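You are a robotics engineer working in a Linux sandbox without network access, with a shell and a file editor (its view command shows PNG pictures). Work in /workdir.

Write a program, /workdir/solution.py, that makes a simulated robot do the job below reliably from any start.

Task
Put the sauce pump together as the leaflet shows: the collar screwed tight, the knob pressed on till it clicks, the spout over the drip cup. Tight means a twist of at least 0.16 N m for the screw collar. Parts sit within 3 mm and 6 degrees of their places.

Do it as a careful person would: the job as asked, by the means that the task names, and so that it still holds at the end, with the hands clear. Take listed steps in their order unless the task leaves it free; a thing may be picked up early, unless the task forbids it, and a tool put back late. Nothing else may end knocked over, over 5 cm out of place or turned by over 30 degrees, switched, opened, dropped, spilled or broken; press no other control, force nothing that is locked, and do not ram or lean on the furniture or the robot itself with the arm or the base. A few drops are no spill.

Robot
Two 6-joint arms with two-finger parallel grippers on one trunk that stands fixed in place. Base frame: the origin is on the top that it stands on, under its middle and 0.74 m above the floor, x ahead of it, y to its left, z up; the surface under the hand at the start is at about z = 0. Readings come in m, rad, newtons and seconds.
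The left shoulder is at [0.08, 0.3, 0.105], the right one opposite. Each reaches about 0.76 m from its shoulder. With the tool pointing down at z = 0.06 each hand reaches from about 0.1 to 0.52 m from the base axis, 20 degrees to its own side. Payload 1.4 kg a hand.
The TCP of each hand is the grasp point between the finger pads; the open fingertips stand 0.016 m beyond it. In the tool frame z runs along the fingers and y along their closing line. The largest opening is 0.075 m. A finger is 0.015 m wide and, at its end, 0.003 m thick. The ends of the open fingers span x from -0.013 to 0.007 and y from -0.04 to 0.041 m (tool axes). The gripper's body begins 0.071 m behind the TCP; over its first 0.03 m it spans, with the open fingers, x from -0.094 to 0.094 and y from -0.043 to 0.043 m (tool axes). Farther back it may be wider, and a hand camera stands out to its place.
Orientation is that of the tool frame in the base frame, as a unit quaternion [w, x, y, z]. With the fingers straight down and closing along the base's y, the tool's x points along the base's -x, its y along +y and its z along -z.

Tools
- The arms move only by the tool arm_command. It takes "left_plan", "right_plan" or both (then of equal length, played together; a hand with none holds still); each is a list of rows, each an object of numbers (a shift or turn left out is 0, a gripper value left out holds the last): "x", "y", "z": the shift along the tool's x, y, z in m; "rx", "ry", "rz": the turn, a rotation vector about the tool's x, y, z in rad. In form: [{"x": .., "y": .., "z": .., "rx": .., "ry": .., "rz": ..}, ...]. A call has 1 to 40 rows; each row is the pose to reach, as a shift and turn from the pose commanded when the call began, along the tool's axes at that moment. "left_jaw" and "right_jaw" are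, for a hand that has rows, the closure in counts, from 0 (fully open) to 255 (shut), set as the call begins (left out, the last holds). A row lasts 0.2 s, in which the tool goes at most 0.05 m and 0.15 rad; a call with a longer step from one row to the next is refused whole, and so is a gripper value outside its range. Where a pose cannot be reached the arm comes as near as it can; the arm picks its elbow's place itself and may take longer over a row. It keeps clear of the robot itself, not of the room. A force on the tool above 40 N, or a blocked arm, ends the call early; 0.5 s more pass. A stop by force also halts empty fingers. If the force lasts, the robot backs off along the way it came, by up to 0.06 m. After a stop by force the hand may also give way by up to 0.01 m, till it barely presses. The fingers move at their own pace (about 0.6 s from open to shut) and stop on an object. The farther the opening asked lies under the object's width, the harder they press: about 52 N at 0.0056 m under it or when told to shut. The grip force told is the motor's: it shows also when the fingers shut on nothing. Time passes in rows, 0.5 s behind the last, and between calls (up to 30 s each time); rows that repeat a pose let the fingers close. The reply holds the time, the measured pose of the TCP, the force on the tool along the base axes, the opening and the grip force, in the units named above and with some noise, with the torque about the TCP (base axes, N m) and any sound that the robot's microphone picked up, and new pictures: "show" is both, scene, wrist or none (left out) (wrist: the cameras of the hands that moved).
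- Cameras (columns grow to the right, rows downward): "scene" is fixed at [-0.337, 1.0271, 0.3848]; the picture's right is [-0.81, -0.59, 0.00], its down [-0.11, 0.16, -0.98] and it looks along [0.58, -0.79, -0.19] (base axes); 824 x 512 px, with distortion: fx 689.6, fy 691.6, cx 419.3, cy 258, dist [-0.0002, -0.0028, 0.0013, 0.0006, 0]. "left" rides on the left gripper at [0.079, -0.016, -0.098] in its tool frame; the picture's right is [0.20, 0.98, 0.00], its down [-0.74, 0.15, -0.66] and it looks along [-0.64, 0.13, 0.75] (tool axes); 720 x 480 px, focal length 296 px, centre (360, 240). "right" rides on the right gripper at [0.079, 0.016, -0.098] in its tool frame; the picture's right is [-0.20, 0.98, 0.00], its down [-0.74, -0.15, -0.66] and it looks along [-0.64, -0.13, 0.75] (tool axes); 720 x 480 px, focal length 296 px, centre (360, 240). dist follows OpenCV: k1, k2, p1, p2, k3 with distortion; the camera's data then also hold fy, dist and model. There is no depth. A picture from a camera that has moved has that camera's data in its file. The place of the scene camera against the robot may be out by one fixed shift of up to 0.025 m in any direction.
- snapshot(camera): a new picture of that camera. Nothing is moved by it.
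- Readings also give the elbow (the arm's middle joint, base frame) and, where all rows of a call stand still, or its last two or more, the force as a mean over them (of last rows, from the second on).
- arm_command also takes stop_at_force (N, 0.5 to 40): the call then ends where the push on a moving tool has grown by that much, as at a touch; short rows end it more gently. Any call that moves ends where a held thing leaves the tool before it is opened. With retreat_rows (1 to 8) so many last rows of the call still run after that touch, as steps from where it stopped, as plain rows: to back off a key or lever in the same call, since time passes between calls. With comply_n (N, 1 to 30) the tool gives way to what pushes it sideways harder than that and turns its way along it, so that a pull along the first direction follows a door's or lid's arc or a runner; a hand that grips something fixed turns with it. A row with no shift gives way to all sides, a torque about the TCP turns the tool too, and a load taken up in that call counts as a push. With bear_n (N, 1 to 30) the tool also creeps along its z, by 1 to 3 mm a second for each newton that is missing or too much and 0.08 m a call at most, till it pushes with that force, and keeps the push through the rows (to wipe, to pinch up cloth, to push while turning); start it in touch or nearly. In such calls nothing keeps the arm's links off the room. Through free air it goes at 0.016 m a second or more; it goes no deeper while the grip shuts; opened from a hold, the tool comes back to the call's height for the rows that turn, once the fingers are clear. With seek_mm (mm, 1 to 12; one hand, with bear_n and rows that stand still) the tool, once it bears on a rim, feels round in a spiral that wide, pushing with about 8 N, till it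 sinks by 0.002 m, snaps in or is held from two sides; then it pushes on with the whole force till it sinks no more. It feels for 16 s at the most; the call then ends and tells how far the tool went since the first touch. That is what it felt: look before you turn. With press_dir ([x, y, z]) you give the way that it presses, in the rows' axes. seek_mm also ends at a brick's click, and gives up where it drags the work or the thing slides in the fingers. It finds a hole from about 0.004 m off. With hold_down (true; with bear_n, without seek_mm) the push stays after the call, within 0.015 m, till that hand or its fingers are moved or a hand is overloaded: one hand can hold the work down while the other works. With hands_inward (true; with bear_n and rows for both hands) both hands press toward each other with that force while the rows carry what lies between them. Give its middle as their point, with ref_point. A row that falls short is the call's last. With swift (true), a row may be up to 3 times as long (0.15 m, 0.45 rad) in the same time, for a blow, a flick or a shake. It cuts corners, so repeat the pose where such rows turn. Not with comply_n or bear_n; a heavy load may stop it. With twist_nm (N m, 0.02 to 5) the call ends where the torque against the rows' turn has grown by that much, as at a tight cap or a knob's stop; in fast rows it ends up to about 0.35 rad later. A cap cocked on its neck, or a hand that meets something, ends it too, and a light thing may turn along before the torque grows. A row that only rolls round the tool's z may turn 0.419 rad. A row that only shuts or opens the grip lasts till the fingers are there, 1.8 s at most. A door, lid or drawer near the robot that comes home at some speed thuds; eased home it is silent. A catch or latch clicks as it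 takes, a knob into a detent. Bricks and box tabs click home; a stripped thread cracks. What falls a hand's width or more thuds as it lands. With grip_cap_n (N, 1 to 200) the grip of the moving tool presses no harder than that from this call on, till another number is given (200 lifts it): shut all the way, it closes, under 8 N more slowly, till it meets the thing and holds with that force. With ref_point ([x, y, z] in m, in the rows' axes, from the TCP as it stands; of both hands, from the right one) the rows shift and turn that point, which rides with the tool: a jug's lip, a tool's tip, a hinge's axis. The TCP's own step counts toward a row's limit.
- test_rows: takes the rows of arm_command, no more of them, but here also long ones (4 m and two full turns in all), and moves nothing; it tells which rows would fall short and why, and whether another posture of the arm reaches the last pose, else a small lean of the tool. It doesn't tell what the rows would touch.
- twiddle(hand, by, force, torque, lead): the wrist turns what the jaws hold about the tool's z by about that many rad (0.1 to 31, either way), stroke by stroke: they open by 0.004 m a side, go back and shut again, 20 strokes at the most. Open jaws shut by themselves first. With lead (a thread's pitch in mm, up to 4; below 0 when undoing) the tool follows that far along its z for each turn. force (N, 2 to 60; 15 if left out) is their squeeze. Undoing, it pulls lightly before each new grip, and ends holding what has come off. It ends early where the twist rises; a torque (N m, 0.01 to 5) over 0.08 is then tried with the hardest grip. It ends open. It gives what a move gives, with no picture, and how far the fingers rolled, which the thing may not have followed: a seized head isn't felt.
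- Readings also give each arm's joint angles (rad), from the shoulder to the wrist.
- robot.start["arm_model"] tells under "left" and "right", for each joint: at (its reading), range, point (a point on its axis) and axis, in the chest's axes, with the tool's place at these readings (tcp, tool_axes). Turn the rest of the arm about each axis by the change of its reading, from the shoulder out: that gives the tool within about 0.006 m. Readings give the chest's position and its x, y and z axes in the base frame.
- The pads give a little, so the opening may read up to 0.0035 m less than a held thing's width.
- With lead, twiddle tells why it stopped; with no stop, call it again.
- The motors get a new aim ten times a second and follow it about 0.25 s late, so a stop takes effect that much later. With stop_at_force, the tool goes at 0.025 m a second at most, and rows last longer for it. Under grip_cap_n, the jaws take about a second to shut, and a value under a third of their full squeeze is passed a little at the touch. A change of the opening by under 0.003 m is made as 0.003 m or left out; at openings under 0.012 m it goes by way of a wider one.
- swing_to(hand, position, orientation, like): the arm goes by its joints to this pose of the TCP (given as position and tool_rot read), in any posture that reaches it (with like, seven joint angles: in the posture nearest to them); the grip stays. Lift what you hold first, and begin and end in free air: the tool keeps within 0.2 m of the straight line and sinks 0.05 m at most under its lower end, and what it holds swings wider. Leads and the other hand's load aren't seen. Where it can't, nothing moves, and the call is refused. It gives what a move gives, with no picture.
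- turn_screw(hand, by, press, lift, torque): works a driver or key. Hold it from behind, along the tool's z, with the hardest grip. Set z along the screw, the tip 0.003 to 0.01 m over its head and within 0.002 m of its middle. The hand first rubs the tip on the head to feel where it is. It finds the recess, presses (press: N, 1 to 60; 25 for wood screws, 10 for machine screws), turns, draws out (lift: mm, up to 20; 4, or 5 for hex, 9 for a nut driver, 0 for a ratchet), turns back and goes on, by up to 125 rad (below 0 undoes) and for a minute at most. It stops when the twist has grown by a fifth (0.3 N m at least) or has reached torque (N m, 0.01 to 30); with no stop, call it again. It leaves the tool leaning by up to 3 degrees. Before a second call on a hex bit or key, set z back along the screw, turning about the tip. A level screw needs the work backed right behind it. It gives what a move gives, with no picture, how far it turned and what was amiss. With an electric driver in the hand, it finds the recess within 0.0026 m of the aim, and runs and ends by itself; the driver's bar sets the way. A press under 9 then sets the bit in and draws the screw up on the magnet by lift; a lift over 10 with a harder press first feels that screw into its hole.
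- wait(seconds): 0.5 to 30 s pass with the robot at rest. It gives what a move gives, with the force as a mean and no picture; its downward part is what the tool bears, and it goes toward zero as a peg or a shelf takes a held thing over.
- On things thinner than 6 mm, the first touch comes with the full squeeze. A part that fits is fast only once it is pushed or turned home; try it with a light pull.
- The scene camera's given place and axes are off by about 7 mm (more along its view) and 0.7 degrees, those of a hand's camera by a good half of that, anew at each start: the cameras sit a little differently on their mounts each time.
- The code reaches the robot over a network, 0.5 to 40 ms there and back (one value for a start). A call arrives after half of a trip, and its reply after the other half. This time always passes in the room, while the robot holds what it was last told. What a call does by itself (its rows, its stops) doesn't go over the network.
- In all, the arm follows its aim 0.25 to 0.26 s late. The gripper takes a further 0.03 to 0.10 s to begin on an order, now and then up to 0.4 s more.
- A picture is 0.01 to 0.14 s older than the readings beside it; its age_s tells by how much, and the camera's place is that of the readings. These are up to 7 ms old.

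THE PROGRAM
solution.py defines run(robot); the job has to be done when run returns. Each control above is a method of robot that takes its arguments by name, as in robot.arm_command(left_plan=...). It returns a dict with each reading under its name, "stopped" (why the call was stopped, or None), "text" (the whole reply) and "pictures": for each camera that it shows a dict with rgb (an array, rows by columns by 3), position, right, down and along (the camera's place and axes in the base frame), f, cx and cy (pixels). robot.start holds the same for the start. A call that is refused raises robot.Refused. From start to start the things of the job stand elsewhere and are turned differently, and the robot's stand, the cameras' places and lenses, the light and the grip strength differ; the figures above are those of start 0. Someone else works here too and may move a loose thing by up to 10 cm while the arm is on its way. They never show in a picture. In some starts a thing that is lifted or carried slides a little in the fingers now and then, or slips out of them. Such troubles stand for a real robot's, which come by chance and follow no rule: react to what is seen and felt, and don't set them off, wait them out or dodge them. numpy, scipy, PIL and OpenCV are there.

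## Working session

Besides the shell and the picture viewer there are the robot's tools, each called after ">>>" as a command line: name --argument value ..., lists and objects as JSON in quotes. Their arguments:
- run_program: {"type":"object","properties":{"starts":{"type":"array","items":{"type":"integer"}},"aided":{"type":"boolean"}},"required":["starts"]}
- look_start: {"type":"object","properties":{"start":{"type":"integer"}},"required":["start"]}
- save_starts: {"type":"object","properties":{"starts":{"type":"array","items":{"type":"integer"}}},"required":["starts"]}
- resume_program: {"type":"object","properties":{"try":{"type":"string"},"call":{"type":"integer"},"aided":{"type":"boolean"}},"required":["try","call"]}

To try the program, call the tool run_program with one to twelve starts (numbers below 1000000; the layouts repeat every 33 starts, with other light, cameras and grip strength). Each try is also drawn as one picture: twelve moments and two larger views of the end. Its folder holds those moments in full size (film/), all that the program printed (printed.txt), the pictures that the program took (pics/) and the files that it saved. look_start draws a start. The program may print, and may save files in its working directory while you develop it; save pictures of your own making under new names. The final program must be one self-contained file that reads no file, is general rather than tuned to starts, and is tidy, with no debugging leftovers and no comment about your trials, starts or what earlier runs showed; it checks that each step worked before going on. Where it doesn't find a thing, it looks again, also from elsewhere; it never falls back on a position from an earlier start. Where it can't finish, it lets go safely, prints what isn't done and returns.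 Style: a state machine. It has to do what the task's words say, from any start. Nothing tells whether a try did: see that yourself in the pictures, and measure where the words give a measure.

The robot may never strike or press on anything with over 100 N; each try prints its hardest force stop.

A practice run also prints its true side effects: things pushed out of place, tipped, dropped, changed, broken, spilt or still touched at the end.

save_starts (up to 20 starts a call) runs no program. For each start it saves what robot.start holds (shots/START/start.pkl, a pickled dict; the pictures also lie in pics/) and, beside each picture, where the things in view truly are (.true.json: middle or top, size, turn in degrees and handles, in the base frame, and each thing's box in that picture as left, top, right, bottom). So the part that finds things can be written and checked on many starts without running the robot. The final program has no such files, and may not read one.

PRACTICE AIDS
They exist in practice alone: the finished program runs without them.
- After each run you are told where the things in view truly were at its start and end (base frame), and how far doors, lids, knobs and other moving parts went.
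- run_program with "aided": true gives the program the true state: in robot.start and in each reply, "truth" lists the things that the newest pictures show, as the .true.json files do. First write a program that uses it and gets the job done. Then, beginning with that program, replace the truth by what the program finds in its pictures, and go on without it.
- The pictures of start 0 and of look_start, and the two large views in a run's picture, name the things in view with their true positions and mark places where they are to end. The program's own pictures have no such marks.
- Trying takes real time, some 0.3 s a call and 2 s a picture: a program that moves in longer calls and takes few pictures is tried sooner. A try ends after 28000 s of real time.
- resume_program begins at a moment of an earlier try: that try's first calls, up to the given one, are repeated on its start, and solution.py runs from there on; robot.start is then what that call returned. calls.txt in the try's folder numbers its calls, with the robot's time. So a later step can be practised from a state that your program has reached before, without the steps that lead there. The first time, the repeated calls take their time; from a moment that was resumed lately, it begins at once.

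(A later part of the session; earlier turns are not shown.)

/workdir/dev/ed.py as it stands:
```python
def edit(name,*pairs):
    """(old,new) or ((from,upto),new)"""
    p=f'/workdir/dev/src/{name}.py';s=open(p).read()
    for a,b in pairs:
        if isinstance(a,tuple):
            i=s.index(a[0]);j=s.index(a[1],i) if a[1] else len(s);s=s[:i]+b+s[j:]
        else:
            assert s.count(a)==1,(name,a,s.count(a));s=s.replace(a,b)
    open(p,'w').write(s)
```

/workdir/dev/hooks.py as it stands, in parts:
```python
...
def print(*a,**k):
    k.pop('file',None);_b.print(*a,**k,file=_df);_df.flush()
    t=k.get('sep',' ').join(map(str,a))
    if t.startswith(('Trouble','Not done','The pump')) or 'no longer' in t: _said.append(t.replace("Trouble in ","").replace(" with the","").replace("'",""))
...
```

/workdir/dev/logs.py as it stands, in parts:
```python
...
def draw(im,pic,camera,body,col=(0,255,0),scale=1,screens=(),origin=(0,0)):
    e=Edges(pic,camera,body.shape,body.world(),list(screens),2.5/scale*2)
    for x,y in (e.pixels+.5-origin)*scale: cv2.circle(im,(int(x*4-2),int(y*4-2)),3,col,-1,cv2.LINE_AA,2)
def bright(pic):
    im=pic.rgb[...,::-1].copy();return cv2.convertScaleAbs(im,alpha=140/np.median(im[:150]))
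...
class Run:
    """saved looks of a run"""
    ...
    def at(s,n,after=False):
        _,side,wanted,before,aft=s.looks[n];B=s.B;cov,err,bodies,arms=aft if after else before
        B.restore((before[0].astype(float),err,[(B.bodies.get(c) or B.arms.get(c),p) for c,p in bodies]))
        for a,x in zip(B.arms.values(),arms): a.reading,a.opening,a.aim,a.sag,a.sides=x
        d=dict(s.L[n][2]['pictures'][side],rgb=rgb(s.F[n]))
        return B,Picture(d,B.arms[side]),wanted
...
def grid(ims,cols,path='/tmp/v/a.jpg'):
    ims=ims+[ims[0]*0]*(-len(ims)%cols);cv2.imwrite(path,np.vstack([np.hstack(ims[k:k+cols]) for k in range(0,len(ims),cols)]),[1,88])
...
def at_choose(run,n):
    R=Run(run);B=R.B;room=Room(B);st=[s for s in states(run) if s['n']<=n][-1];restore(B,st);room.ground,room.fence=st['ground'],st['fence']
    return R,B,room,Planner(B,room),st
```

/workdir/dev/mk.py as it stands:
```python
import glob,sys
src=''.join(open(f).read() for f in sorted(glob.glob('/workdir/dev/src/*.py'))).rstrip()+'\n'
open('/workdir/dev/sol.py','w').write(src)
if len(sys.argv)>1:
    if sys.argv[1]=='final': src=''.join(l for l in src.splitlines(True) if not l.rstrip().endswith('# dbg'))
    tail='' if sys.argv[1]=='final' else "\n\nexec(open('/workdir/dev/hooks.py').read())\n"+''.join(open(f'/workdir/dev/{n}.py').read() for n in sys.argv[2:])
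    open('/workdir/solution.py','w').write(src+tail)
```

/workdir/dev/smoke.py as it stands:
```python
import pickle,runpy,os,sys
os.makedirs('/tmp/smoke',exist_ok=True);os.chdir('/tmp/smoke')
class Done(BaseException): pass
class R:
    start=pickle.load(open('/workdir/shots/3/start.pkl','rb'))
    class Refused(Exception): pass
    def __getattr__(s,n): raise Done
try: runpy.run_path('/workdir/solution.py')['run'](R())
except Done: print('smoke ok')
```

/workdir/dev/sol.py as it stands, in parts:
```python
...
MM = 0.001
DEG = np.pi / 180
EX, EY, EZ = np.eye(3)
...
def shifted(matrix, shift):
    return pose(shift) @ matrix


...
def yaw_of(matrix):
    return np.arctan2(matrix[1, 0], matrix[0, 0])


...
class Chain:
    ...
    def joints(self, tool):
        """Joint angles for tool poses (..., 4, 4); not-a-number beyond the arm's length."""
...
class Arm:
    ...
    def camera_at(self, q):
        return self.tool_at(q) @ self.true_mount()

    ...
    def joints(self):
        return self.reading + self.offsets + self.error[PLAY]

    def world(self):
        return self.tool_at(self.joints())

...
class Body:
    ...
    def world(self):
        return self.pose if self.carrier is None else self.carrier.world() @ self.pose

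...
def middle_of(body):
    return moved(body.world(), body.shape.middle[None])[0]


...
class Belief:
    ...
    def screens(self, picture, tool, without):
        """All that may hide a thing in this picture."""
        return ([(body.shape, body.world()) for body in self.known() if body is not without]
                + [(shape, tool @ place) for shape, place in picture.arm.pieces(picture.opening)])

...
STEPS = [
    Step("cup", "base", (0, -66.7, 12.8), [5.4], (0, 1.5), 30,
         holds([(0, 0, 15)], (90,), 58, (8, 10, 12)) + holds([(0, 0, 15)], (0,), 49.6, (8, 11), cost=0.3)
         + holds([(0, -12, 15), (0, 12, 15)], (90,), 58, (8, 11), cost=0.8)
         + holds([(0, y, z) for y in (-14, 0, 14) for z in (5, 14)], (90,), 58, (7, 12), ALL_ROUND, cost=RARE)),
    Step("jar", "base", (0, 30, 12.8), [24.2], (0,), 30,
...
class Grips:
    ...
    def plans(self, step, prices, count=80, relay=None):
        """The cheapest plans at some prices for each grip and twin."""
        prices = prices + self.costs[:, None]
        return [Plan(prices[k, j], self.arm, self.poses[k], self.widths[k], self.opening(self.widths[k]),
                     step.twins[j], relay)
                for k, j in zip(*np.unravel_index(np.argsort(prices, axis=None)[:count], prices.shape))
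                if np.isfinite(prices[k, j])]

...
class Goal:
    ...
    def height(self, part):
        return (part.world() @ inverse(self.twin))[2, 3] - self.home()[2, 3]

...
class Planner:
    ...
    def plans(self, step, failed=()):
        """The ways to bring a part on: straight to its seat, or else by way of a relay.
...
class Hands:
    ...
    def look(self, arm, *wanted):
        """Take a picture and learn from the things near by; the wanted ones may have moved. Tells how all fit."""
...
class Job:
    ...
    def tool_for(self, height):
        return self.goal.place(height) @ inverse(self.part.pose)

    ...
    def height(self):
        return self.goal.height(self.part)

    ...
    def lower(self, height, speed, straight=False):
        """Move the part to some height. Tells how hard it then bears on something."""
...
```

```bash
cd /workdir/dev; export OMP_NUM_THREADS=1; cat > x.py <<'E'
from ed import edit
edit('k_job',
('''        self.plan = self.goal = self.free_force = None
''','''        self.plan = self.goal = self.free_force = self.lag = None
'''),
('''        arm = self.arm
        tool = shifted(arm.world(), (height - self.height()) * EZ) if straight else self.tool_for(height)
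''','''        arm, aim = self.arm, height - self.lag
        tool = shifted(arm.world(), (aim - self.height()) * EZ) if straight else self.tool_for(aim)
'''),
('''    def sink(self, height, speed):
''','''    def hang(self, height, speed, straight=False):
        """Lower the part to a height at which it should hang free, and learn by how much the arm stays short."""
        force = self.lower(height, speed, straight)
        if force < 2.5:
            self.lag = np.clip(self.lag + self.height() - height - 0.7 * MM, 0, 4 * MM)
        return force

    def sink(self, height, speed):
'''),
('''                self.free_force = self.driver.force(arm)[2]
            elif self.lower(gate + 6 * MM, 0.015) > 11:
                return False
            else:
                self.hands.look(arm)
                self.lower(gate + 4 * MM, 0.008)
            self.lower(max(gate + 1.5 * MM, goal.floor), 0.005, straight=True)
''','''                self.free_force, self.lag = self.driver.force(arm)[2], 0.0
                self.hang(max(gate + 1.5 * MM, goal.floor), 0.005, straight=True)
            elif self.hang(gate + 6 * MM, 0.015) > 11:
                return False
            else:
                self.hands.look(arm)
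                self.hang(gate + 4 * MM, 0.008)
                self.lower(max(gate + 1.5 * MM, goal.floor), 0.005, straight=True)
'''),
('''self.lower(goal.floor + 4 * MM, 0.012) > 11''','''self.hang(goal.floor + 4 * MM, 0.012) > 11'''),
('''        self.plan = self.goal = self.free_force = self.lag = None
''','''        self.plan, self.goal, self.free_force, self.lag = None, None, 0.0, 0.0
'''))
E
python x.py; python mk.py; python mk.py dev devrun; python smoke.py; ls drops.txt resume.txt; rm -rf src_029; cp -r src src_029
```

```text
smoke ok
ls: cannot access 'drops.txt': No such file or directory
ls: cannot access 'resume.txt': No such file or directory
```

>>> run_program --starts '[108,125,100,101,103,104,110,111]'

```text
start 108: the program ran to its end; ended at 659 s after 490 calls; force stops 0; side effects: none; picture: runs/029_start108/film.png
truly, at the start (base frame, m): pump base middle [0.229, -0.3, 0.019], turned -91.0 degrees; sauce jar middle [0.264, 0.051, 0.05], turned 157.0 degrees; drip cup middle [0.027, -0.132, 0.01], turned 127.0 degrees; pump barrel middle [0.164, -0.169, 0.052], turned 107.0 degrees; valve ball middle [0.134, -0.393, 0.008], turned 68.0 degrees; pump spring middle [0.19, -0.594, 0.031], turned 34.0 degrees; pump plunger middle [0.261, -0.567, 0.043], turned -162.0 degrees; portion ring middle [0.375, -0.379, 0.007], turned 156.0 degrees; pump spout middle [0.349, -0.611, 0.077], turned -84.0 degrees; screw collar middle [0.169, -0.45, 0.009], turned -5.0 degrees; pump knob middle [0.114, -0.679, 0.014], turned 59.0 degrees; leaflet middle [0.522, -0.361, 0.133], turned -89.0 degrees; drying holder middle [0.359, -0.535, 0.029], turned -84.0 degrees
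truly, at the end (base frame, m): pump base middle [0.229, -0.3, 0.019], turned -91.0 degrees; sauce jar middle [0.264, 0.051, 0.05], turned 157.0 degrees; drip cup middle [0.377, 0.025, 0.01], turned -150.0 degrees; pump lid middle [0.289, -0.112, 0.007], turned -82.0 degrees; pump barrel middle [0.164, -0.169, 0.052], turned 107.0 degrees; valve ball middle [0.134, -0.393, 0.008], turned 68.0 degrees; pump spring middle [0.19, -0.594, 0.031], turned 34.0 degrees; pump plunger middle [0.261, -0.567, 0.043], turned -162.0 degrees; portion ring middle [0.375, -0.379, 0.007], turned 156.0 degrees; pump spout middle [0.349, -0.611, 0.077], turned -84.0 degrees; screw collar middle [0.169, -0.45, 0.009], turned -5.0 degrees; pump knob middle [0.114, -0.679, 0.014], turned 59.0 degrees; leaflet middle [0.522, -0.361, 0.133], turned -89.0 degrees; drying holder middle [0.359, -0.535, 0.029], turned -84.0 degrees
approach cup: the cup is not where it was | approach cup: no clear way | Not done: cup, jar, lid, barrel, ball, spring, plunger, collar, ring, knob, spout (cpu 127 s, 324 MB, 490 calls)

start 125: the program ran to its end; ended at 1138 s after 706 calls; force stops 0; side effects: none; picture: runs/029_start125/film.png
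truly, at the start (base frame, m): pump base middle [0.257, -0.055, 0.019], turned -74.0 degrees; sauce jar middle [0.398, 0.304, 0.05], turned 141.0 degrees; drip cup middle [0.11, 0.078, 0.01], turned -177.0 degrees; pump lid middle [0.376, 0.138, 0.007], turned 19.0 degrees; pump barrel middle [0.186, 0.202, 0.052], turned -158.0 degrees; valve ball middle [0.279, -0.33, 0.008], turned 71.0 degrees; pump spring middle [0.428, -0.342, 0.031], turned -35.0 degrees; pump plunger middle [0.104, -0.143, 0.043], turned -47.0 degrees; portion ring middle [0.376, -0.494, 0.007], turned 23.0 degrees; pump spout middle [0.326, -0.378, 0.077], turned -94.0 degrees; screw collar middle [0.206, -0.349, 0.009], turned 13.0 degrees; pump knob middle [0.135, -0.228, 0.014], turned 176.0 degrees; drying holder middle [0.35, -0.305, 0.029], turned -94.0 degrees; leaflet middle [0.591, -0.042, 0.133], turned -91.0 degrees
truly, at the end (base frame, m): pump base middle [0.257, -0.055, 0.019], turned -74.0 degrees; sauce jar middle [0.286, -0.046, 0.063], turned -74.0 degrees; drip cup middle [0.194, -0.072, 0.023], turned 106.0 degrees; pump lid middle [0.287, -0.046, 0.112], turned -75.0 degrees; pump barrel middle [0.308, -0.04, 0.085], turned -167.0 degrees; valve ball middle [0.308, -0.04, 0.044], turned -107.0 degrees; pump plunger middle [0.308, -0.04, 0.143], turned -66.0 degrees; portion ring middle [0.308, -0.04, 0.152], turned 96.0 degrees; pump spout middle [0.228, -0.061, 0.103], turned -74.0 degrees; screw collar middle [0.308, -0.04, 0.136], turned 43.0 degrees; pump knob middle [0.308, -0.04, 0.187], turned -17.0 degrees; drying holder middle [0.349, -0.304, 0.029], turned -95.0 degrees; leaflet middle [0.591, -0.042, 0.133], turned -91.0 degrees
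The pump is put together. (cpu 123 s, 337 MB, 706 calls)

start 100: the program ran to its end; ended at 1252 s after 770 calls; force stops 0; side effects: none; picture: runs/029_start100/film.png
truly, at the start (base frame, m): pump base middle [0.307, 0.014, 0.019], turned -77.0 degrees; sauce jar middle [0.228, 0.427, 0.05], turned -94.0 degrees; drip cup middle [0.094, 0.072, 0.01], turned -162.0 degrees; pump lid middle [0.288, 0.207, 0.007], turned -11.0 degrees; pump barrel middle [0.177, 0.261, 0.052], turned -136.0 degrees; valve ball middle [0.479, -0.014, 0.008], turned -157.0 degrees; pump spring middle [0.158, -0.048, 0.031], turned 2.0 degrees; pump plunger middle [0.139, -0.205, 0.043], turned -85.0 degrees; portion ring middle [0.311, -0.203, 0.007], turned 38.0 degrees; pump spout middle [0.393, -0.265, 0.077], turned -83.0 degrees; screw collar middle [0.381, 0.173, 0.009], turned -146.0 degrees; pump knob middle [0.075, -0.084, 0.014], turned -82.0 degrees; drying holder middle [0.401, -0.188, 0.029], turned -83.0 degrees; leaflet middle [0.599, 0.05, 0.133], turned -90.0 degrees
truly, at the end (base frame, m): pump base middle [0.307, 0.014, 0.019], turned -77.0 degrees; sauce jar middle [0.337, 0.021, 0.063], turned -78.0 degrees; drip cup middle [0.243, -0.001, 0.023], turned 102.0 degrees; pump lid middle [0.336, 0.021, 0.112], turned -79.0 degrees; pump barrel middle [0.358, 0.025, 0.085], turned -171.0 degrees; pump plunger middle [0.358, 0.025, 0.143], turned -64.0 degrees; portion ring middle [0.358, 0.025, 0.152], turned 139.0 degrees; pump spout middle [0.277, 0.008, 0.103], turned -77.0 degrees; screw collar middle [0.358, 0.025, 0.136], turned 175.0 degrees; pump knob middle [0.358, 0.025, 0.187], turned -175.0 degrees; drying holder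 middle [0.4, -0.188, 0.029], turned -84.0 degrees
insert lid: it does not go in | approach barrel: it is turned otherwise than it seemed | The pump is put together. (cpu 127 s, 328 MB, 770 calls)

start 101: the program ran to its end; ended at 1189 s after 760 calls; force stops 0; side effects: none; picture: runs/029_start101/film.png
truly, at the start (base frame, m): pump base middle [0.269, 0.005, 0.019], turned -86.0 degrees; sauce jar middle [0.296, 0.306, 0.05], turned 97.0 degrees; drip cup middle [-0.019, 0.144, 0.01], turned 34.0 degrees; pump lid middle [0.221, 0.148, 0.007], turned -117.0 degrees; pump barrel middle [0.441, 0.378, 0.052], turned -54.0 degrees; valve ball middle [0.145, -0.248, 0.008], turned 86.0 degrees; pump spring middle [0.409, -0.289, 0.031], turned 6.0 degrees; pump plunger middle [0.26, -0.164, 0.043], turned -127.0 degrees; portion ring middle [0.122, 0.043, 0.007], turned 136.0 degrees; pump spout middle [0.322, -0.257, 0.077], turned -87.0 degrees; pump knob middle [0.192, -0.254, 0.014], turned -81.0 degrees; drying holder middle [0.339, -0.18, 0.029], turned -89.0 degrees; leaflet middle [0.534, 0.044, 0.133], turned -87.0 degrees
truly, at the end (base frame, m): pump base middle [0.269, 0.005, 0.019], turned -86.0 degrees; sauce jar middle [0.299, 0.008, 0.063], turned 93.0 degrees; drip cup middle [0.204, 0.001, 0.023], turned -86.0 degrees; pump lid middle [0.298, 0.008, 0.112], turned -87.0 degrees; pump barrel middle [0.32, 0.009, 0.085], turned -90.0 degrees; pump plunger middle [0.32, 0.009, 0.143], turned -94.0 degrees; portion ring middle [0.32, 0.01, 0.152], turned 156.0 degrees; pump spout middle [0.238, 0.006, 0.103], turned -87.0 degrees; screw collar middle [0.32, 0.009, 0.136], turned -138.0 degrees; pump knob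 middle [0.32, 0.009, 0.187], turned 131.0 degrees; drying holder middle [0.337, -0.18, 0.029], turned -90.0 degrees; leaflet middle [0.534, 0.044, 0.133], turned -87.0 degrees
The pump is put together. (cpu 128 s, 337 MB, 760 calls)

start 103: the program ran to its end; ended at 1463 s after 918 calls; force stops 0; side effects: none; picture: runs/029_start103/film.png
truly, at the start (base frame, m): pump base middle [0.245, 0.05, 0.019], turned 68.0 degrees; sauce jar middle [0.427, 0.396, 0.05], turned -84.0 degrees; drip cup middle [0.237, 0.379, 0.01], turned -164.0 degrees; pump lid middle [0.352, 0.247, 0.007], turned -76.0 degrees; pump barrel middle [0.235, 0.247, 0.052], turned 133.0 degrees; valve ball middle [0.147, -0.277, 0.008], turned -123.0 degrees; pump spring middle [0.417, -0.112, 0.031], turned -20.0 degrees; pump plunger middle [0.496, -0.206, 0.043], turned -87.0 degrees; portion ring middle [0.428, -0.281, 0.007], turned 47.0 degrees; pump spout middle [0.327, -0.241, 0.077], turned -54.0 degrees; screw collar middle [0.453, 0.068, 0.009], turned -71.0 degrees; pump knob middle [0.422, -0.354, 0.014], turned 148.0 degrees; drying holder middle [0.3, -0.169, 0.029], turned -56.0 degrees; leaflet middle [0.599, 0.059, 0.133], turned -90.0 degrees
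truly, at the end (base frame, m): pump base middle [0.245, 0.05, 0.019], turned 68.0 degrees; sauce jar middle [0.217, 0.062, 0.063], turned -112.0 degrees; drip cup middle [0.307, 0.026, 0.023], turned 68.0 degrees; pump lid middle [0.218, 0.063, 0.112], turned 68.0 degrees; pump barrel middle [0.198, 0.071, 0.085], turned 66.0 degrees; pump plunger middle [0.198, 0.071, 0.143], turned -6.0 degrees; portion ring middle [0.198, 0.071, 0.152], turned 52.0 degrees; pump spout middle [0.275, 0.041, 0.103], turned 69.0 degrees; screw collar middle [0.198, 0.071, 0.136], turned -94.0 degrees; pump knob middle [0.198, 0.071, 0.187], turned -144.0 degrees; drying holder middle [0.297, -0.169, 0.029], turned -57.0 degrees; leaflet middle [0.599, 0.059, 0.133], turned -90.0 degrees
insert lid: it does not go in | insert lid: it seems to have slid in the fingers | The pump is put together. (cpu 154 s, 330 MB, 918 calls)

start 104: the program ran to its end; ended at 1244 s after 791 calls; force stops 0; side effects: none; picture: runs/029_start104/film.png
truly, at the start (base frame, m): pump base middle [0.425, -0.154, 0.019], turned -42.0 degrees; sauce jar middle [0.278, 0.157, 0.05], turned 22.0 degrees; pump lid middle [0.363, 0.006, 0.007], turned 30.0 degrees; pump barrel middle [0.186, 0.117, 0.052], turned -52.0 degrees; valve ball middle [0.515, -0.384, 0.008], turned -148.0 degrees; pump spring middle [0.522, -0.189, 0.031], turned 143.0 degrees; pump plunger middle [0.319, -0.369, 0.043], turned 51.0 degrees; portion ring middle [0.49, -0.316, 0.007], turned -84.0 degrees; pump spout middle [0.657, -0.385, 0.077], turned -51.0 degrees; screw collar middle [0.282, -0.145, 0.009], turned -161.0 degrees; pump knob middle [0.517, -0.491, 0.014], turned -120.0 degrees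; drying holder middle [0.623, -0.316, 0.029], turned -51.0 degrees; leaflet middle [0.644, -0.007, 0.133], turned -44.0 degrees
truly, at the end (base frame, m): pump base middle [0.425, -0.154, 0.019], turned -42.0 degrees; sauce jar middle [0.445, -0.131, 0.063], turned -42.0 degrees; drip cup middle [0.38, -0.204, 0.023], turned -42.0 degrees; pump lid middle [0.445, -0.132, 0.112], turned -43.0 degrees; pump barrel middle [0.46, -0.116, 0.085], turned -135.0 degrees; pump plunger middle [0.461, -0.116, 0.142], turned 84.0 degrees; portion ring middle [0.461, -0.116, 0.152], turned -54.0 degrees; pump spout middle [0.405, -0.176, 0.103], turned -44.0 degrees; screw collar middle [0.46, -0.116, 0.136], turned -162.0 degrees; pump knob middle [0.461, -0.116, 0.187], turned -88.0 degrees; drying holder middle [0.62, -0.315, 0.029], turned -51.0 degrees
The pump is put together. (cpu 125 s, 337 MB, 791 calls)

start 110: the program ran to its end; ended at 1643 s after 1026 calls; force stops 0; side effects: none; picture: runs/029_start110/film.png
truly, at the start (base frame, m): pump base middle [0.394, -0.081, 0.019], turned -6.0 degrees; sauce jar middle [0.208, -0.179, 0.05], turned -10.0 degrees; drip cup middle [0.057, 0.142, 0.01], turned 74.0 degrees; pump lid middle [0.134, -0.02, 0.007], turned -68.0 degrees; pump barrel middle [0.321, 0.131, 0.052], turned -67.0 degrees; valve ball middle [0.478, -0.295, 0.008], turned 163.0 degrees; pump spring middle [0.191, -0.519, 0.031], turned 178.0 degrees; pump plunger middle [0.493, -0.357, 0.043], turned -8.0 degrees; portion ring middle [0.265, -0.287, 0.007], turned 4.0 degrees; pump spout middle [0.356, -0.457, 0.077], turned -95.0 degrees; screw collar middle [0.136, -0.455, 0.009], turned 62.0 degrees;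 pump knob middle [0.241, -0.41, 0.014], turned -8.0 degrees; drying holder middle [0.38, -0.383, 0.029], turned -95.0 degrees; leaflet middle [0.589, -0.099, 0.133], turned -92.0 degrees
truly, at the end (base frame, m): pump base middle [0.394, -0.081, 0.019], turned -6.0 degrees; sauce jar middle [0.397, -0.051, 0.063], turned -6.0 degrees; drip cup middle [0.388, -0.146, 0.023], turned 174.0 degrees; pump lid middle [0.397, -0.05, 0.112], turned -7.0 degrees; pump barrel middle [0.4, -0.028, 0.085], turned -99.0 degrees; pump plunger middle [0.4, -0.028, 0.143], turned -3.0 degrees; portion ring middle [0.4, -0.028, 0.152], turned 73.0 degrees; pump spout middle [0.389, -0.11, 0.103], turned -7.0 degrees; screw collar middle [0.4, -0.028, 0.136], turned -171.0 degrees; pump knob middle [0.4, -0.028, 0.187], turned 30.0 degrees; drying holder middle [0.378, -0.382, 0.029], turned -96.0 degrees; leaflet middle [0.589, -0.099, 0.133], turned -92.0 degrees
approach cup: the robot would not take it in this way | approach cup: the cup is not where it was | grasp cup: out of reach | insert barrel: it does not go in | The pump is put together. (cpu 143 s, 335 MB, 1026 calls)

start 111: the program ran to its end; ended at 701 s after 574 calls; force stops 0; side effects: none; picture: runs/029_start111/film.png
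truly, at the start (base frame, m): pump base middle [0.23, 0.158, 0.019], turned 70.0 degrees; sauce jar middle [0.359, 0.417, 0.05], turned 58.0 degrees; drip cup middle [0.229, 0.331, 0.01], turned -108.0 degrees; pump lid middle [0.156, 0.459, 0.007], turned -140.0 degrees; pump barrel middle [0.355, 0.526, 0.052], turned 159.0 degrees; valve ball middle [0.246, -0.133, 0.008], turned -72.0 degrees; pump spring middle [0.158, -0.096, 0.031], turned -168.0 degrees; pump plunger middle [0.366, -0.199, 0.043], turned -118.0 degrees; portion ring middle [0.138, -0.185, 0.007], turned -129.0 degrees; pump spout middle [0.364, -0.139, 0.077], turned -74.0 degrees; screw collar middle [0.409, 0.181, 0.009], turned -19.0 degrees; pump knob middle [0.222, -0.045, 0.014], turned -172.0 degrees; leaflet middle [0.584, 0.123, 0.133], turned -93.0 degrees; drying holder middle [0.361, -0.062, 0.029], turned -74.0 degrees
truly, at the end (base frame, m): pump base middle [0.23, 0.158, 0.019], turned 70.0 degrees; sauce jar middle [0.357, 0.3, 0.05], turned 90.0 degrees; drip cup middle [0.293, 0.134, 0.023], turned -110.0 degrees; pump lid middle [0.156, 0.459, 0.007], turned -140.0 degrees; pump barrel middle [0.355, 0.526, 0.052], turned 159.0 degrees; valve ball middle [0.246, -0.133, 0.008], turned -72.0 degrees; pump spring middle [0.158, -0.096, 0.031], turned -168.0 degrees; pump plunger middle [0.366, -0.199, 0.043], turned -118.0 degrees; portion ring middle [0.138, -0.185, 0.007], turned -129.0 degrees; pump spout middle [0.364, -0.139, 0.077], turned -74.0 degrees; screw collar middle [0.409, 0.181, 0.009], turned -19.0 degrees; pump knob middle [0.222, -0.045, 0.014], turned -172.0 degrees; drying holder middle [0.361, -0.062, 0.029], turned -74.0 degrees
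approach jar: the jar is not where it was | insert jar: it seems to have slid in the fingers | approach jar: the base is not where it was | carry jar: it seems to have slid in the fingers | insert jar: it seems to have slid in the fingers | Not done: jar, lid, barrel, ball, spring, plunger, collar, ring, knob, spout (cpu 120 s, 328 MB, 574 calls)
```

```bash
cd /workdir/runs; cut -c1-140 029_start108/dbg.txt | head -70
```

```text
0 #0 begin
6 #4 survey
  missing []
80 #82 resume
80 #82 choose
  cup right cost 2.1 tilt 22 relay False
80 #82 approach
Trouble in 'approach' with the cup: the cup is not where it was
116 #85 back_away
119 #86 resume
119 #86 find_again
  found cup [59.93 43.3   9.95] [ 88.28 -89.03   9.95] [ 0. -0.  1.]
154 #107 resume
154 #107 choose
  cup right cost 4.1 tilt 15 relay False
154 #108 approach
Trouble in 'approach' with the cup: no clear way
154 #108 back_away
162 #109 resume
162 #109 choose
  cup left cost 5.6 tilt 0 relay True
162 #110 approach
   align [-0.21  0.5  -1.2 ] 0.4 bas0.41/250 lid0.55/60 bar0.36/395 cup0.43/174
175 #118 grasp
   at grip [ 0.97 -0.63  1.75] bas0.41/206 bar0.38/202 cup0.44/178
   at grip [-1.44  1.93 -0.59] bas0.39/191 bar0.40/231 cup0.49/178
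   shut at [-1.44  1.93 -0.59]
   opening 57.0 of 58.0 28.1
182 #123 lift
   held [ 0.3  -1.45 -0.75 -0.81 -0.46 -0.16] cup0.52/135 bas0.44/207 lid0.57/41 bar0.39/306 hold 0.59/0.59
184 #125 carry
192 #128 insert
   align [ 0.23 -0.22  2.01] 0.7 cup0.56/136 jar0.70/81 lid0.42/355 hold 0.67/0.67
   to 1.5: 1.8 [0.09 0.84] [-0.24 -0.11 -0.29] 5.9 N
   to -2.2: 1.2 [-0.39  0.75] [-0.29 -0.2  -0.29] 9.9 N
   seen 1.5 cup0.66/137 jar0.70/79 lid0.42/308
   to -2.5: 1.4 [-0.23  0.72] [-0.47 -0.41 -0.32] 10.0 N
202 #134 release
208 #137 check
208 #138 choose
  cup left cost 5.4 tilt 0 relay True
208 #139 approach
   align [0.23 0.15 0.77] 0.4 jar0.63/198 cup0.54/166
217 #145 grasp
   at grip [0.75 0.28 2.3 ] jar0.70/114 cup0.59/173
   at grip [-0.64  0.36 -2.51] jar0.72/113 cup0.59/172
   shut at [-0.49  0.34  0.32]
   opening 49.3 of 49.6 28.5
226 #151 lift
   held [ 0.45  0.34  2.62 -0.11 -0.19  0.11] cup0.46/136 jar0.68/137 hold 0.61/0.62
228 #153 carry
230 #156 insert
   align [0.61 0.33 0.61] 0.3 cup0.55/120 jar0.71/113 hold 0.67/0.67
   align [-0.17 -0.82  0.71] 0.3 cup0.54/120 jar0.69/115 hold 0.67/0.67
   align [ 0.4   0.3  -0.65] 0.4 cup0.53/120 jar0.71/115 hold 0.65/0.65
   to 1.5: 1.2 [0.77 0.05] [ 0.18 -0.07  0.32] 0.1 N
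   to -2.8: 0.1 [0.69 0.08] [0.27 0.08 0.31] 7.8 N
   seen 0.4 cup0.60/120 jar0.72/110
   to -3.6: 0.0 [ 0.59 -0.13] [ 0.11 -0.    0.23] 8.5 N
245 #166 release
250 #169 check
250 #170 choose
  cup left cost 5.4 tilt 0 relay True
250 #171 approach
   align [-0.66  0.62 -0.03] 0.4 jar0.65/190 cup0.54/169
258 #177 grasp
   at grip [ 0.54 -0.79  2.17] jar0.71/108 cup0.60/171
   at grip [-1.36  1.83 -1.72] jar0.70/108 cup0.61/168
   shut at [ 1.36 -0.84  1.66]
   opening 49.3 of 49.6 28.1
```

```bash
cd /workdir/runs; awk '/cup is in place/{f=1} f' 029_start111/dbg.txt | cut -c1-150 | head -190
```

```text
The cup is in place.
152 #114 resume
152 #114 choose
  jar left cost 0.1 tilt 8 relay False
152 #114 approach
Trouble in 'approach' with the jar: the jar is not where it was
156 #117 back_away
159 #118 resume
159 #118 find_again
  found jar [-81.53 -54.54  49.9 ] [281.29 363.98  49.9 ] [-0. -0.  1.]
182 #137 resume
182 #137 choose
  jar left cost 1.4 tilt 30 relay False
182 #138 approach
   align [-0.6  -0.38  0.02] 0.2 bas0.38/413 jar0.46/315 bar0.52/251
191 #145 grasp
   at grip [0.42 1.14 1.28] bas0.39/348 jar0.55/303 bar0.62/100 cup0.52/109
   shut at [0.42 1.14 1.28]
   opening 57.7 of 58.0 27.7
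196 #148 lift
   held [ 0.12  0.07  1.41 -0.08 -0.1  -0.07] jar0.53/306 bas0.42/378 bar0.62/117 cup0.41/104 hold 0.50/0.50
198 #150 carry
203 #154 insert
   align [1.03 0.66 0.91] 0.5 jar0.48/308 bas0.10/27 hold 0.46/0.46
   align [-0.51  0.17 -0.2 ] 0.3 jar0.51/310 bas0.06/23 hold 0.48/0.48
   to 25.7: 25.5 [0.39 0.09] [-0.33 -0.12 -0.07] 0.2 N
   to 21.5: 23.2 [1.24 0.17] [-0.23 -0.62  0.28] 10.2 N
   to 19.2: 22.1 [ 5.03 -2.01] [-0.57 -1.62  0.31] 9.7 N
   seen 23.8 jar0.40/286 bas0.04/33 kno0.50/79
   to 19.8: 23.2 [ 8.53 -4.49] [-0.57 -1.63  0.49] 12.7 N
   to 33.2: 31.5 [ 7.19 -4.82] [-0.16 -1.33  0.35] -3.8 N
    jar0.23/284 bas0.15/22 hold 0.35/0.54
Trouble in 'insert' with the jar: it seems to have slid in the fingers
224 #167 take_up
   examined 0.38/0.54 [-0.37 -0.11 -0.66  0.08  2.02  0.23]
235 #178 resume
235 #178 carry
245 #187 insert
   align [-0.72  0.18 -1.94] 0.3 jar0.38/261 bar0.56/88 col0.57/144 hold 0.47/0.52
    jar0.37/260 bar0.61/86 col0.54/148 hold 0.34/0.52
Trouble in 'insert' with the jar: it seems to have slid in the fingers
251 #191 take_up
   examined 0.48/0.50 [ 0.95  0.21  1.   -0.13 -1.49  0.17]
262 #202 resume
262 #202 carry
266 #205 insert
   align [ 2.17 -2.47  1.06] 0.4 jar0.37/258 bar0.61/66 col0.54/150 hold 0.44/0.48
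   align [-0.   -1.87 -0.72] 0.5 jar0.36/260 bar0.60/79 col0.56/144 hold 0.46/0.52
   align [-1.17  1.23 -0.55] 0.3 jar0.36/262 bar0.60/96 col0.56/148 hold 0.43/0.49
   align [-0.71 -0.3  -1.71] 0.4 jar0.37/260 bar0.57/95 col0.55/148 hold 0.35/0.51
   to 1.5: 3.4 [ 1.55 -0.47] [0.07 0.04 0.22] 1.0 N
   to -0.6: 0.8 [ 3.79 -0.4 ] [ 0.18 -0.44  0.27] 5.1 N
   seen 0.3 jar0.37/268 bar0.59/73 col0.58/145
   to -3.7: -0.6 [ 8.44 -0.23] [ 0.19 -1.09  0.41] 9.6 N
285 #218 release
290 #221 check
290 #222 choose
  jar left cost 1.7 tilt 0 relay False
290 #223 approach
Trouble in 'approach' with the jar: the base is not where it was
296 #228 back_away
299 #229 resume
299 #229 find_again
306 #235 resume
306 #235 choose
  jar left cost 1.8 tilt 30 relay False
306 #236 approach
   align [-1.19 -0.58 -1.13] 0.2 jar0.50/319 bar0.48/193 col0.52/140
   align [1.15 0.39 1.  ] 0.4 jar0.48/312 bar0.51/178 col0.51/146
315 #245 grasp
   at grip [-0.18 -1.2  -0.22] jar0.52/306 bar0.68/52 col0.57/144
   shut at [-0.18 -1.2  -0.22]
   opening 57.7 of 58.0 27.0
320 #248 lift
   held [-0.26 -0.55  0.59 -0.11  0.22 -0.13] jar0.54/305 bar0.60/99 col0.51/147 hold 0.51/0.51
322 #250 carry
    jar0.15/305 bas0.52/106 kno0.52/90 hold 0.13/0.43
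Trouble in 'carry' with the jar: it seems to have slid in the fingers
326 #253 take_up
   examined 0.17/0.40 [ 4.29 -0.17  6.83 -0.17 -2.03 -0.21]
338 #264 resume
338 #264 carry
344 #270 insert
    jar0.25/269 bas0.15/19 hold 0.23/0.42
Trouble in 'insert' with the jar: it seems to have slid in the fingers
347 #273 take_up
   examined 0.12/0.40 [ 2.22 -0.01  3.98  0.   -2.57 -0.03]
358 #284 resume
358 #284 carry
373 #299 insert
   align [-0.71  1.3   1.36] 0.3 jar0.46/281 bar0.59/100 col0.54/143 hold 0.43/0.43
   align [-0.32  0.63 -1.88] 0.3 jar0.48/280 bar0.58/90 col0.53/139 hold 0.45/0.45
   to 1.5: 3.0 [-0.03  0.41] [-0.13  0.01  0.22] -0.4 N
   to -1.0: -0.2 [1.85 0.22] [ 0.19 -0.35  0.31] 0.1 N
   seen -0.2 jar0.47/277 bar0.59/84 col0.55/142
   to -4.2: -0.8 [ 2.37 -0.8 ] [ 0.14 -0.57  0.3 ] 10.9 N
386 #307 release
391 #310 check
391 #311 choose
  jar left cost 2.2 tilt 30 relay False
391 #312 approach
   align [-0.05 -0.24 -0.52] 0.4 jar0.46/311 bar0.56/130 col0.49/152
396 #319 grasp
   at grip [-1.33 -1.16 -0.46] jar0.29/255 col0.54/153
   shut at [-1.33 -1.16 -0.46]
   opening 57.7 of 58.0 27.6
401 #322 lift
   held [-0.67  2.21 -0.42  0.57  0.26  0.65] jar0.31/244 col0.49/162 hold 0.30/0.31
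403 #324 carry
419 #339 insert
   align [-0.46 -1.44  0.23] 0.4 jar0.37/244 col0.50/119 hold 0.32/0.34
   align [1.46 0.28 1.25] 0.3 jar0.35/239 col0.48/108 hold 0.32/0.32
   align [ 0.13  0.34 -0.84] 0.1 jar0.37/244 col0.48/113 hold 0.31/0.34
   to 1.5: 1.3 [-0.26  0.26] [0.04 0.06 0.04] -0.2 N
   to -2.7: -0.8 [0.84 0.71] [ 0.14 -0.27  0.08] 8.0 N
   seen -0.1 jar0.37/245 col0.50/120
   to -4.1: -0.7 [3.9  0.01] [ 0.22 -0.75  0.24] 9.1 N
434 #349 release
440 #352 check
440 #353 choose
  jar left cost 2.2 tilt 30 relay False
440 #354 approach
   align [0.24 0.03 2.18] 0.2 jar0.43/307 col0.51/99
   align [ 0.16  0.77 -0.53] 0.3 jar0.41/314 col0.51/107
448 #363 grasp
   at grip [-1.55  1.88 -1.51] jar0.28/263 col0.48/115
   at grip [ 0.5  -0.82 -0.77] jar0.22/274 col0.49/120
   shut at [ 0.5  -0.82 -0.77]
   opening 57.7 of 58.0 27.9
455 #368 lift
   held [-0.53 -0.06  0.82  0.01  0.3   0.03] jar0.29/248 col0.45/95 hold 0.27/0.36
457 #370 carry
473 #385 insert
   align [-1.95 -0.02 -0.1 ] 0.2 jar0.32/250 col0.51/118 hold 0.30/0.35
   align [ 0.61 -0.57 -0.37] 0.3 jar0.26/247 col0.47/118 hold 0.25/0.36
   align [-0.15  0.46  1.56] 0.3 jar0.29/250 col0.48/121 hold 0.27/0.37
   to 1.5: 0.0 [1.13 0.93] [ 0.04 -0.37 -0.07] 4.0 N
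   seen 0.1 jar0.31/253 col0.51/122
   to -3.9: -1.5 [6.8  0.55] [-0.01 -1.3   0.12] 12.8 N
487 #394 release
494 #397 check
494 #398 choose
  jar left cost 2.2 tilt 30 relay False
494 #399 approach
   align [-6.49 -0.6   0.48] 0.6 jar0.46/312 col0.52/99
   align [ 0.07 -0.57  0.88] 0.3 jar0.44/308 col0.52/79
501 #408 grasp
   at grip [0.18 0.86 0.46] jar0.33/278 col0.46/105
   shut at [0.18 0.86 0.46]
   opening 57.7 of 58.0 27.8
506 #411 lift
   held [ 0.99 -0.35  0.93  0.14 -0.66  0.06] jar0.35/257 col0.45/75 hold 0.33/0.34
508 #413 carry
524 #428 insert
   align [-0.97 -0.88  1.66] 0.3 jar0.35/255 col0.48/115 hold 0.32/0.36
   align [ 0.56  0.2  -1.48] 0.2 jar0.36/255 col0.48/117 hold 0.33/0.33
   to 1.5: 1.5 [1.58 0.93] [ 0.11 -0.16  0.04] 0.0 N
   to -2.5: -0.4 [3.48 1.65] [ 0.08 -0.63  0.16] 7.8 N
   seen 0.0 jar0.37/253 col0.50/114
   to -4.0: -0.3 [5.46 0.84] [ 0.14 -0.82  0.2 ] 9.9 N
537 #436 release
542 #439 check
542 #440 choose
  jar left cost 2.2 tilt 30 relay False
542 #441 approach
   align [-0.21  0.29  0.97] 0.5 jar0.48/310 col0.51/100
547 #448 grasp
   at grip [-0.4   0.42 -1.62] jar0.35/282 col0.48/111
   at grip [0.   0.54 1.05] jar0.33/270 col0.50/112
   shut at [0.   0.54 1.05]
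   opening 57.7 of 58.0 28.5
554 #453 lift
   held [ 0.03  0.6   1.6   0.32  0.03 -0.17] jar0.35/242 col0.42/94 hold 0.31/0.34
556 #455 carry
572 #470 insert
   align [-0.92 -0.05 -0.2 ] 0.4 jar0.38/259 col0.52/164 hold 0.32/0.34
   align [ 0.97  0.58 -0.37] 0.3 jar0.36/271 col0.53/159 hold 0.34/0.34
   align [-0.1   0.17 -0.99] 0.1 jar0.35/273 col0.54/163 hold 0.33/0.33
   to 1.5: 2.2 [1.42 0.53] [-0.03 -0.    0.32] -0.2 N
   to -1.8: -0.4 [ 2.73 -0.13] [0.15 0.01 0.49] 3.9 N
   seen -0.2 jar0.37/274 col0.55/162
   to -4.2: -0.4 [ 3.85 -0.89] [ 0.16 -0.01  0.47] 9.7 N
588 #480 release
593 #483 check
593 #484 choose
  jar left cost 2.2 tilt 30 relay False
593 #485 approach
   align [-0.59  0.73  0.29] 0.4 jar0.42/307 bar0.64/101 col0.52/154
598 #492 grasp
   at grip [ 0.41  0.96 -0.92] jar0.26/273 col0.54/155
```

```bash
cd /workdir/dev; export OMP_NUM_THREADS=1; grep -n "cost\|Trouble" ../runs/029_start108/dbg.txt | cut -c1-100; cat > x2.py <<'E'
from logs import *
for n in (107,109,138,170,202):
    R,B,room,P,st=at_choose('029_start108',n);b=B.bodies['cup']
    pl=sorted(P.plans(STEPS[0]),key=lambda p:p.cost)
    print(n,st['n'],middle_of(b)*1e3,yaw_of(b.world())/DEG)
    for kind in (True,False):
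        for p in [p for p in pl if (p.relay is None)==kind][:3]:
            g=b.world()@p.twin@p.grip
            print('   ',p.arm.side,'%.2f'%p.cost,'w',p.width,'tilt %.0f'%(np.arccos(-g[2,2])/DEG),'' if p.relay is None else (p.relay[:2,3]*1e3,yaw_of(p.relay)/DEG))
E
python x2.py
```

```text
6:  cup right cost 2.1 tilt 22 relay False
8:Trouble in 'approach' with the cup: the cup is not where it was
15:  cup right cost 4.1 tilt 15 relay False
17:Trouble in 'approach' with the cup: no clear way
21:  cup left cost 5.6 tilt 0 relay True
41:  cup left cost 5.4 tilt 0 relay True
63:  cup left cost 5.4 tilt 0 relay True
85:  cup left cost 5.4 tilt 0 relay True
110:  cup left cost 5.4 tilt 0 relay True
132:  cup left cost 5.4 tilt 0 relay True
153:  cup left cost 5.4 tilt 0 relay True
175:  cup left cost 5.4 tilt 0 relay True
197:  cup left cost 5.4 tilt 0 relay True
219:  cup left cost 5.4 tilt 0 relay True
240:  cup left cost 5.4 tilt 0 relay True
263:  cup left cost 5.4 tilt 0 relay True
107 107 [ 88.28 -89.03   9.95] 126.55789486078652
    right 2.35 w 0.058 tilt 22 
    right 2.37 w 0.058 tilt 22 
    right 2.49 w 0.058 tilt 22 
109 109 [ 88.28 -89.03   9.95] 126.55789486078652
    right 2.35 w 0.058 tilt 22 
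    right 2.37 w 0.058 tilt 22 
    right 2.49 w 0.058 tilt 22 
138 138 [379.9   29.98  10.01] 29.80146834724349
    right 1.96 w 0.058 tilt 22 
    right 2.05 w 0.058 tilt 22 
    right 2.23 w 0.058 tilt 22 
170 170 [381.34  28.88   9.78] 29.154039599969323
    right 1.97 w 0.058 tilt 22 
    right 2.05 w 0.058 tilt 22 
    right 2.23 w 0.058 tilt 22 
202 202 [379.86  28.92   9.65] 30.116749319662688
    right 1.96 w 0.058 tilt 22 
    right 2.04 w 0.058 tilt 22 
    right 2.23 w 0.058 tilt 22 
```

```bash
cd /workdir/dev; export OMP_NUM_THREADS=1; cat > x2.py <<'E'
from logs import *
R=Run('029_start111');ns=[n for n in sorted(R.looks) if 150<=n<=168 or 178<=n<=187 or 223<=n<=235];print(ns)
ims=[]
for n in ns[:16]:
    B,pic,w=R.at(n,True);cam=pic.arm.camera_at(pic.arm.joints());im=bright(pic)
    for x in ('base','jar','cup'):
        b=B.bodies[x];draw(im,pic,cam,b,{'base':(0,255,0),'jar':(0,200,255),'cup':(255,100,0)}[x],1,B.screens(pic,pic.arm.world(),b))
    cv2.putText(im,str(n),(4,26),0,1,(255,255,255),2);ims.append(cv2.resize(im,None,fx=.6,fy=.6,interpolation=cv2.INTER_AREA))
grid(ims,4)
E
python x2.py
```

```text
[150, 154, 157, 159, 163, 167, 181, 184, 187, 226, 228, 232, 235]
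```

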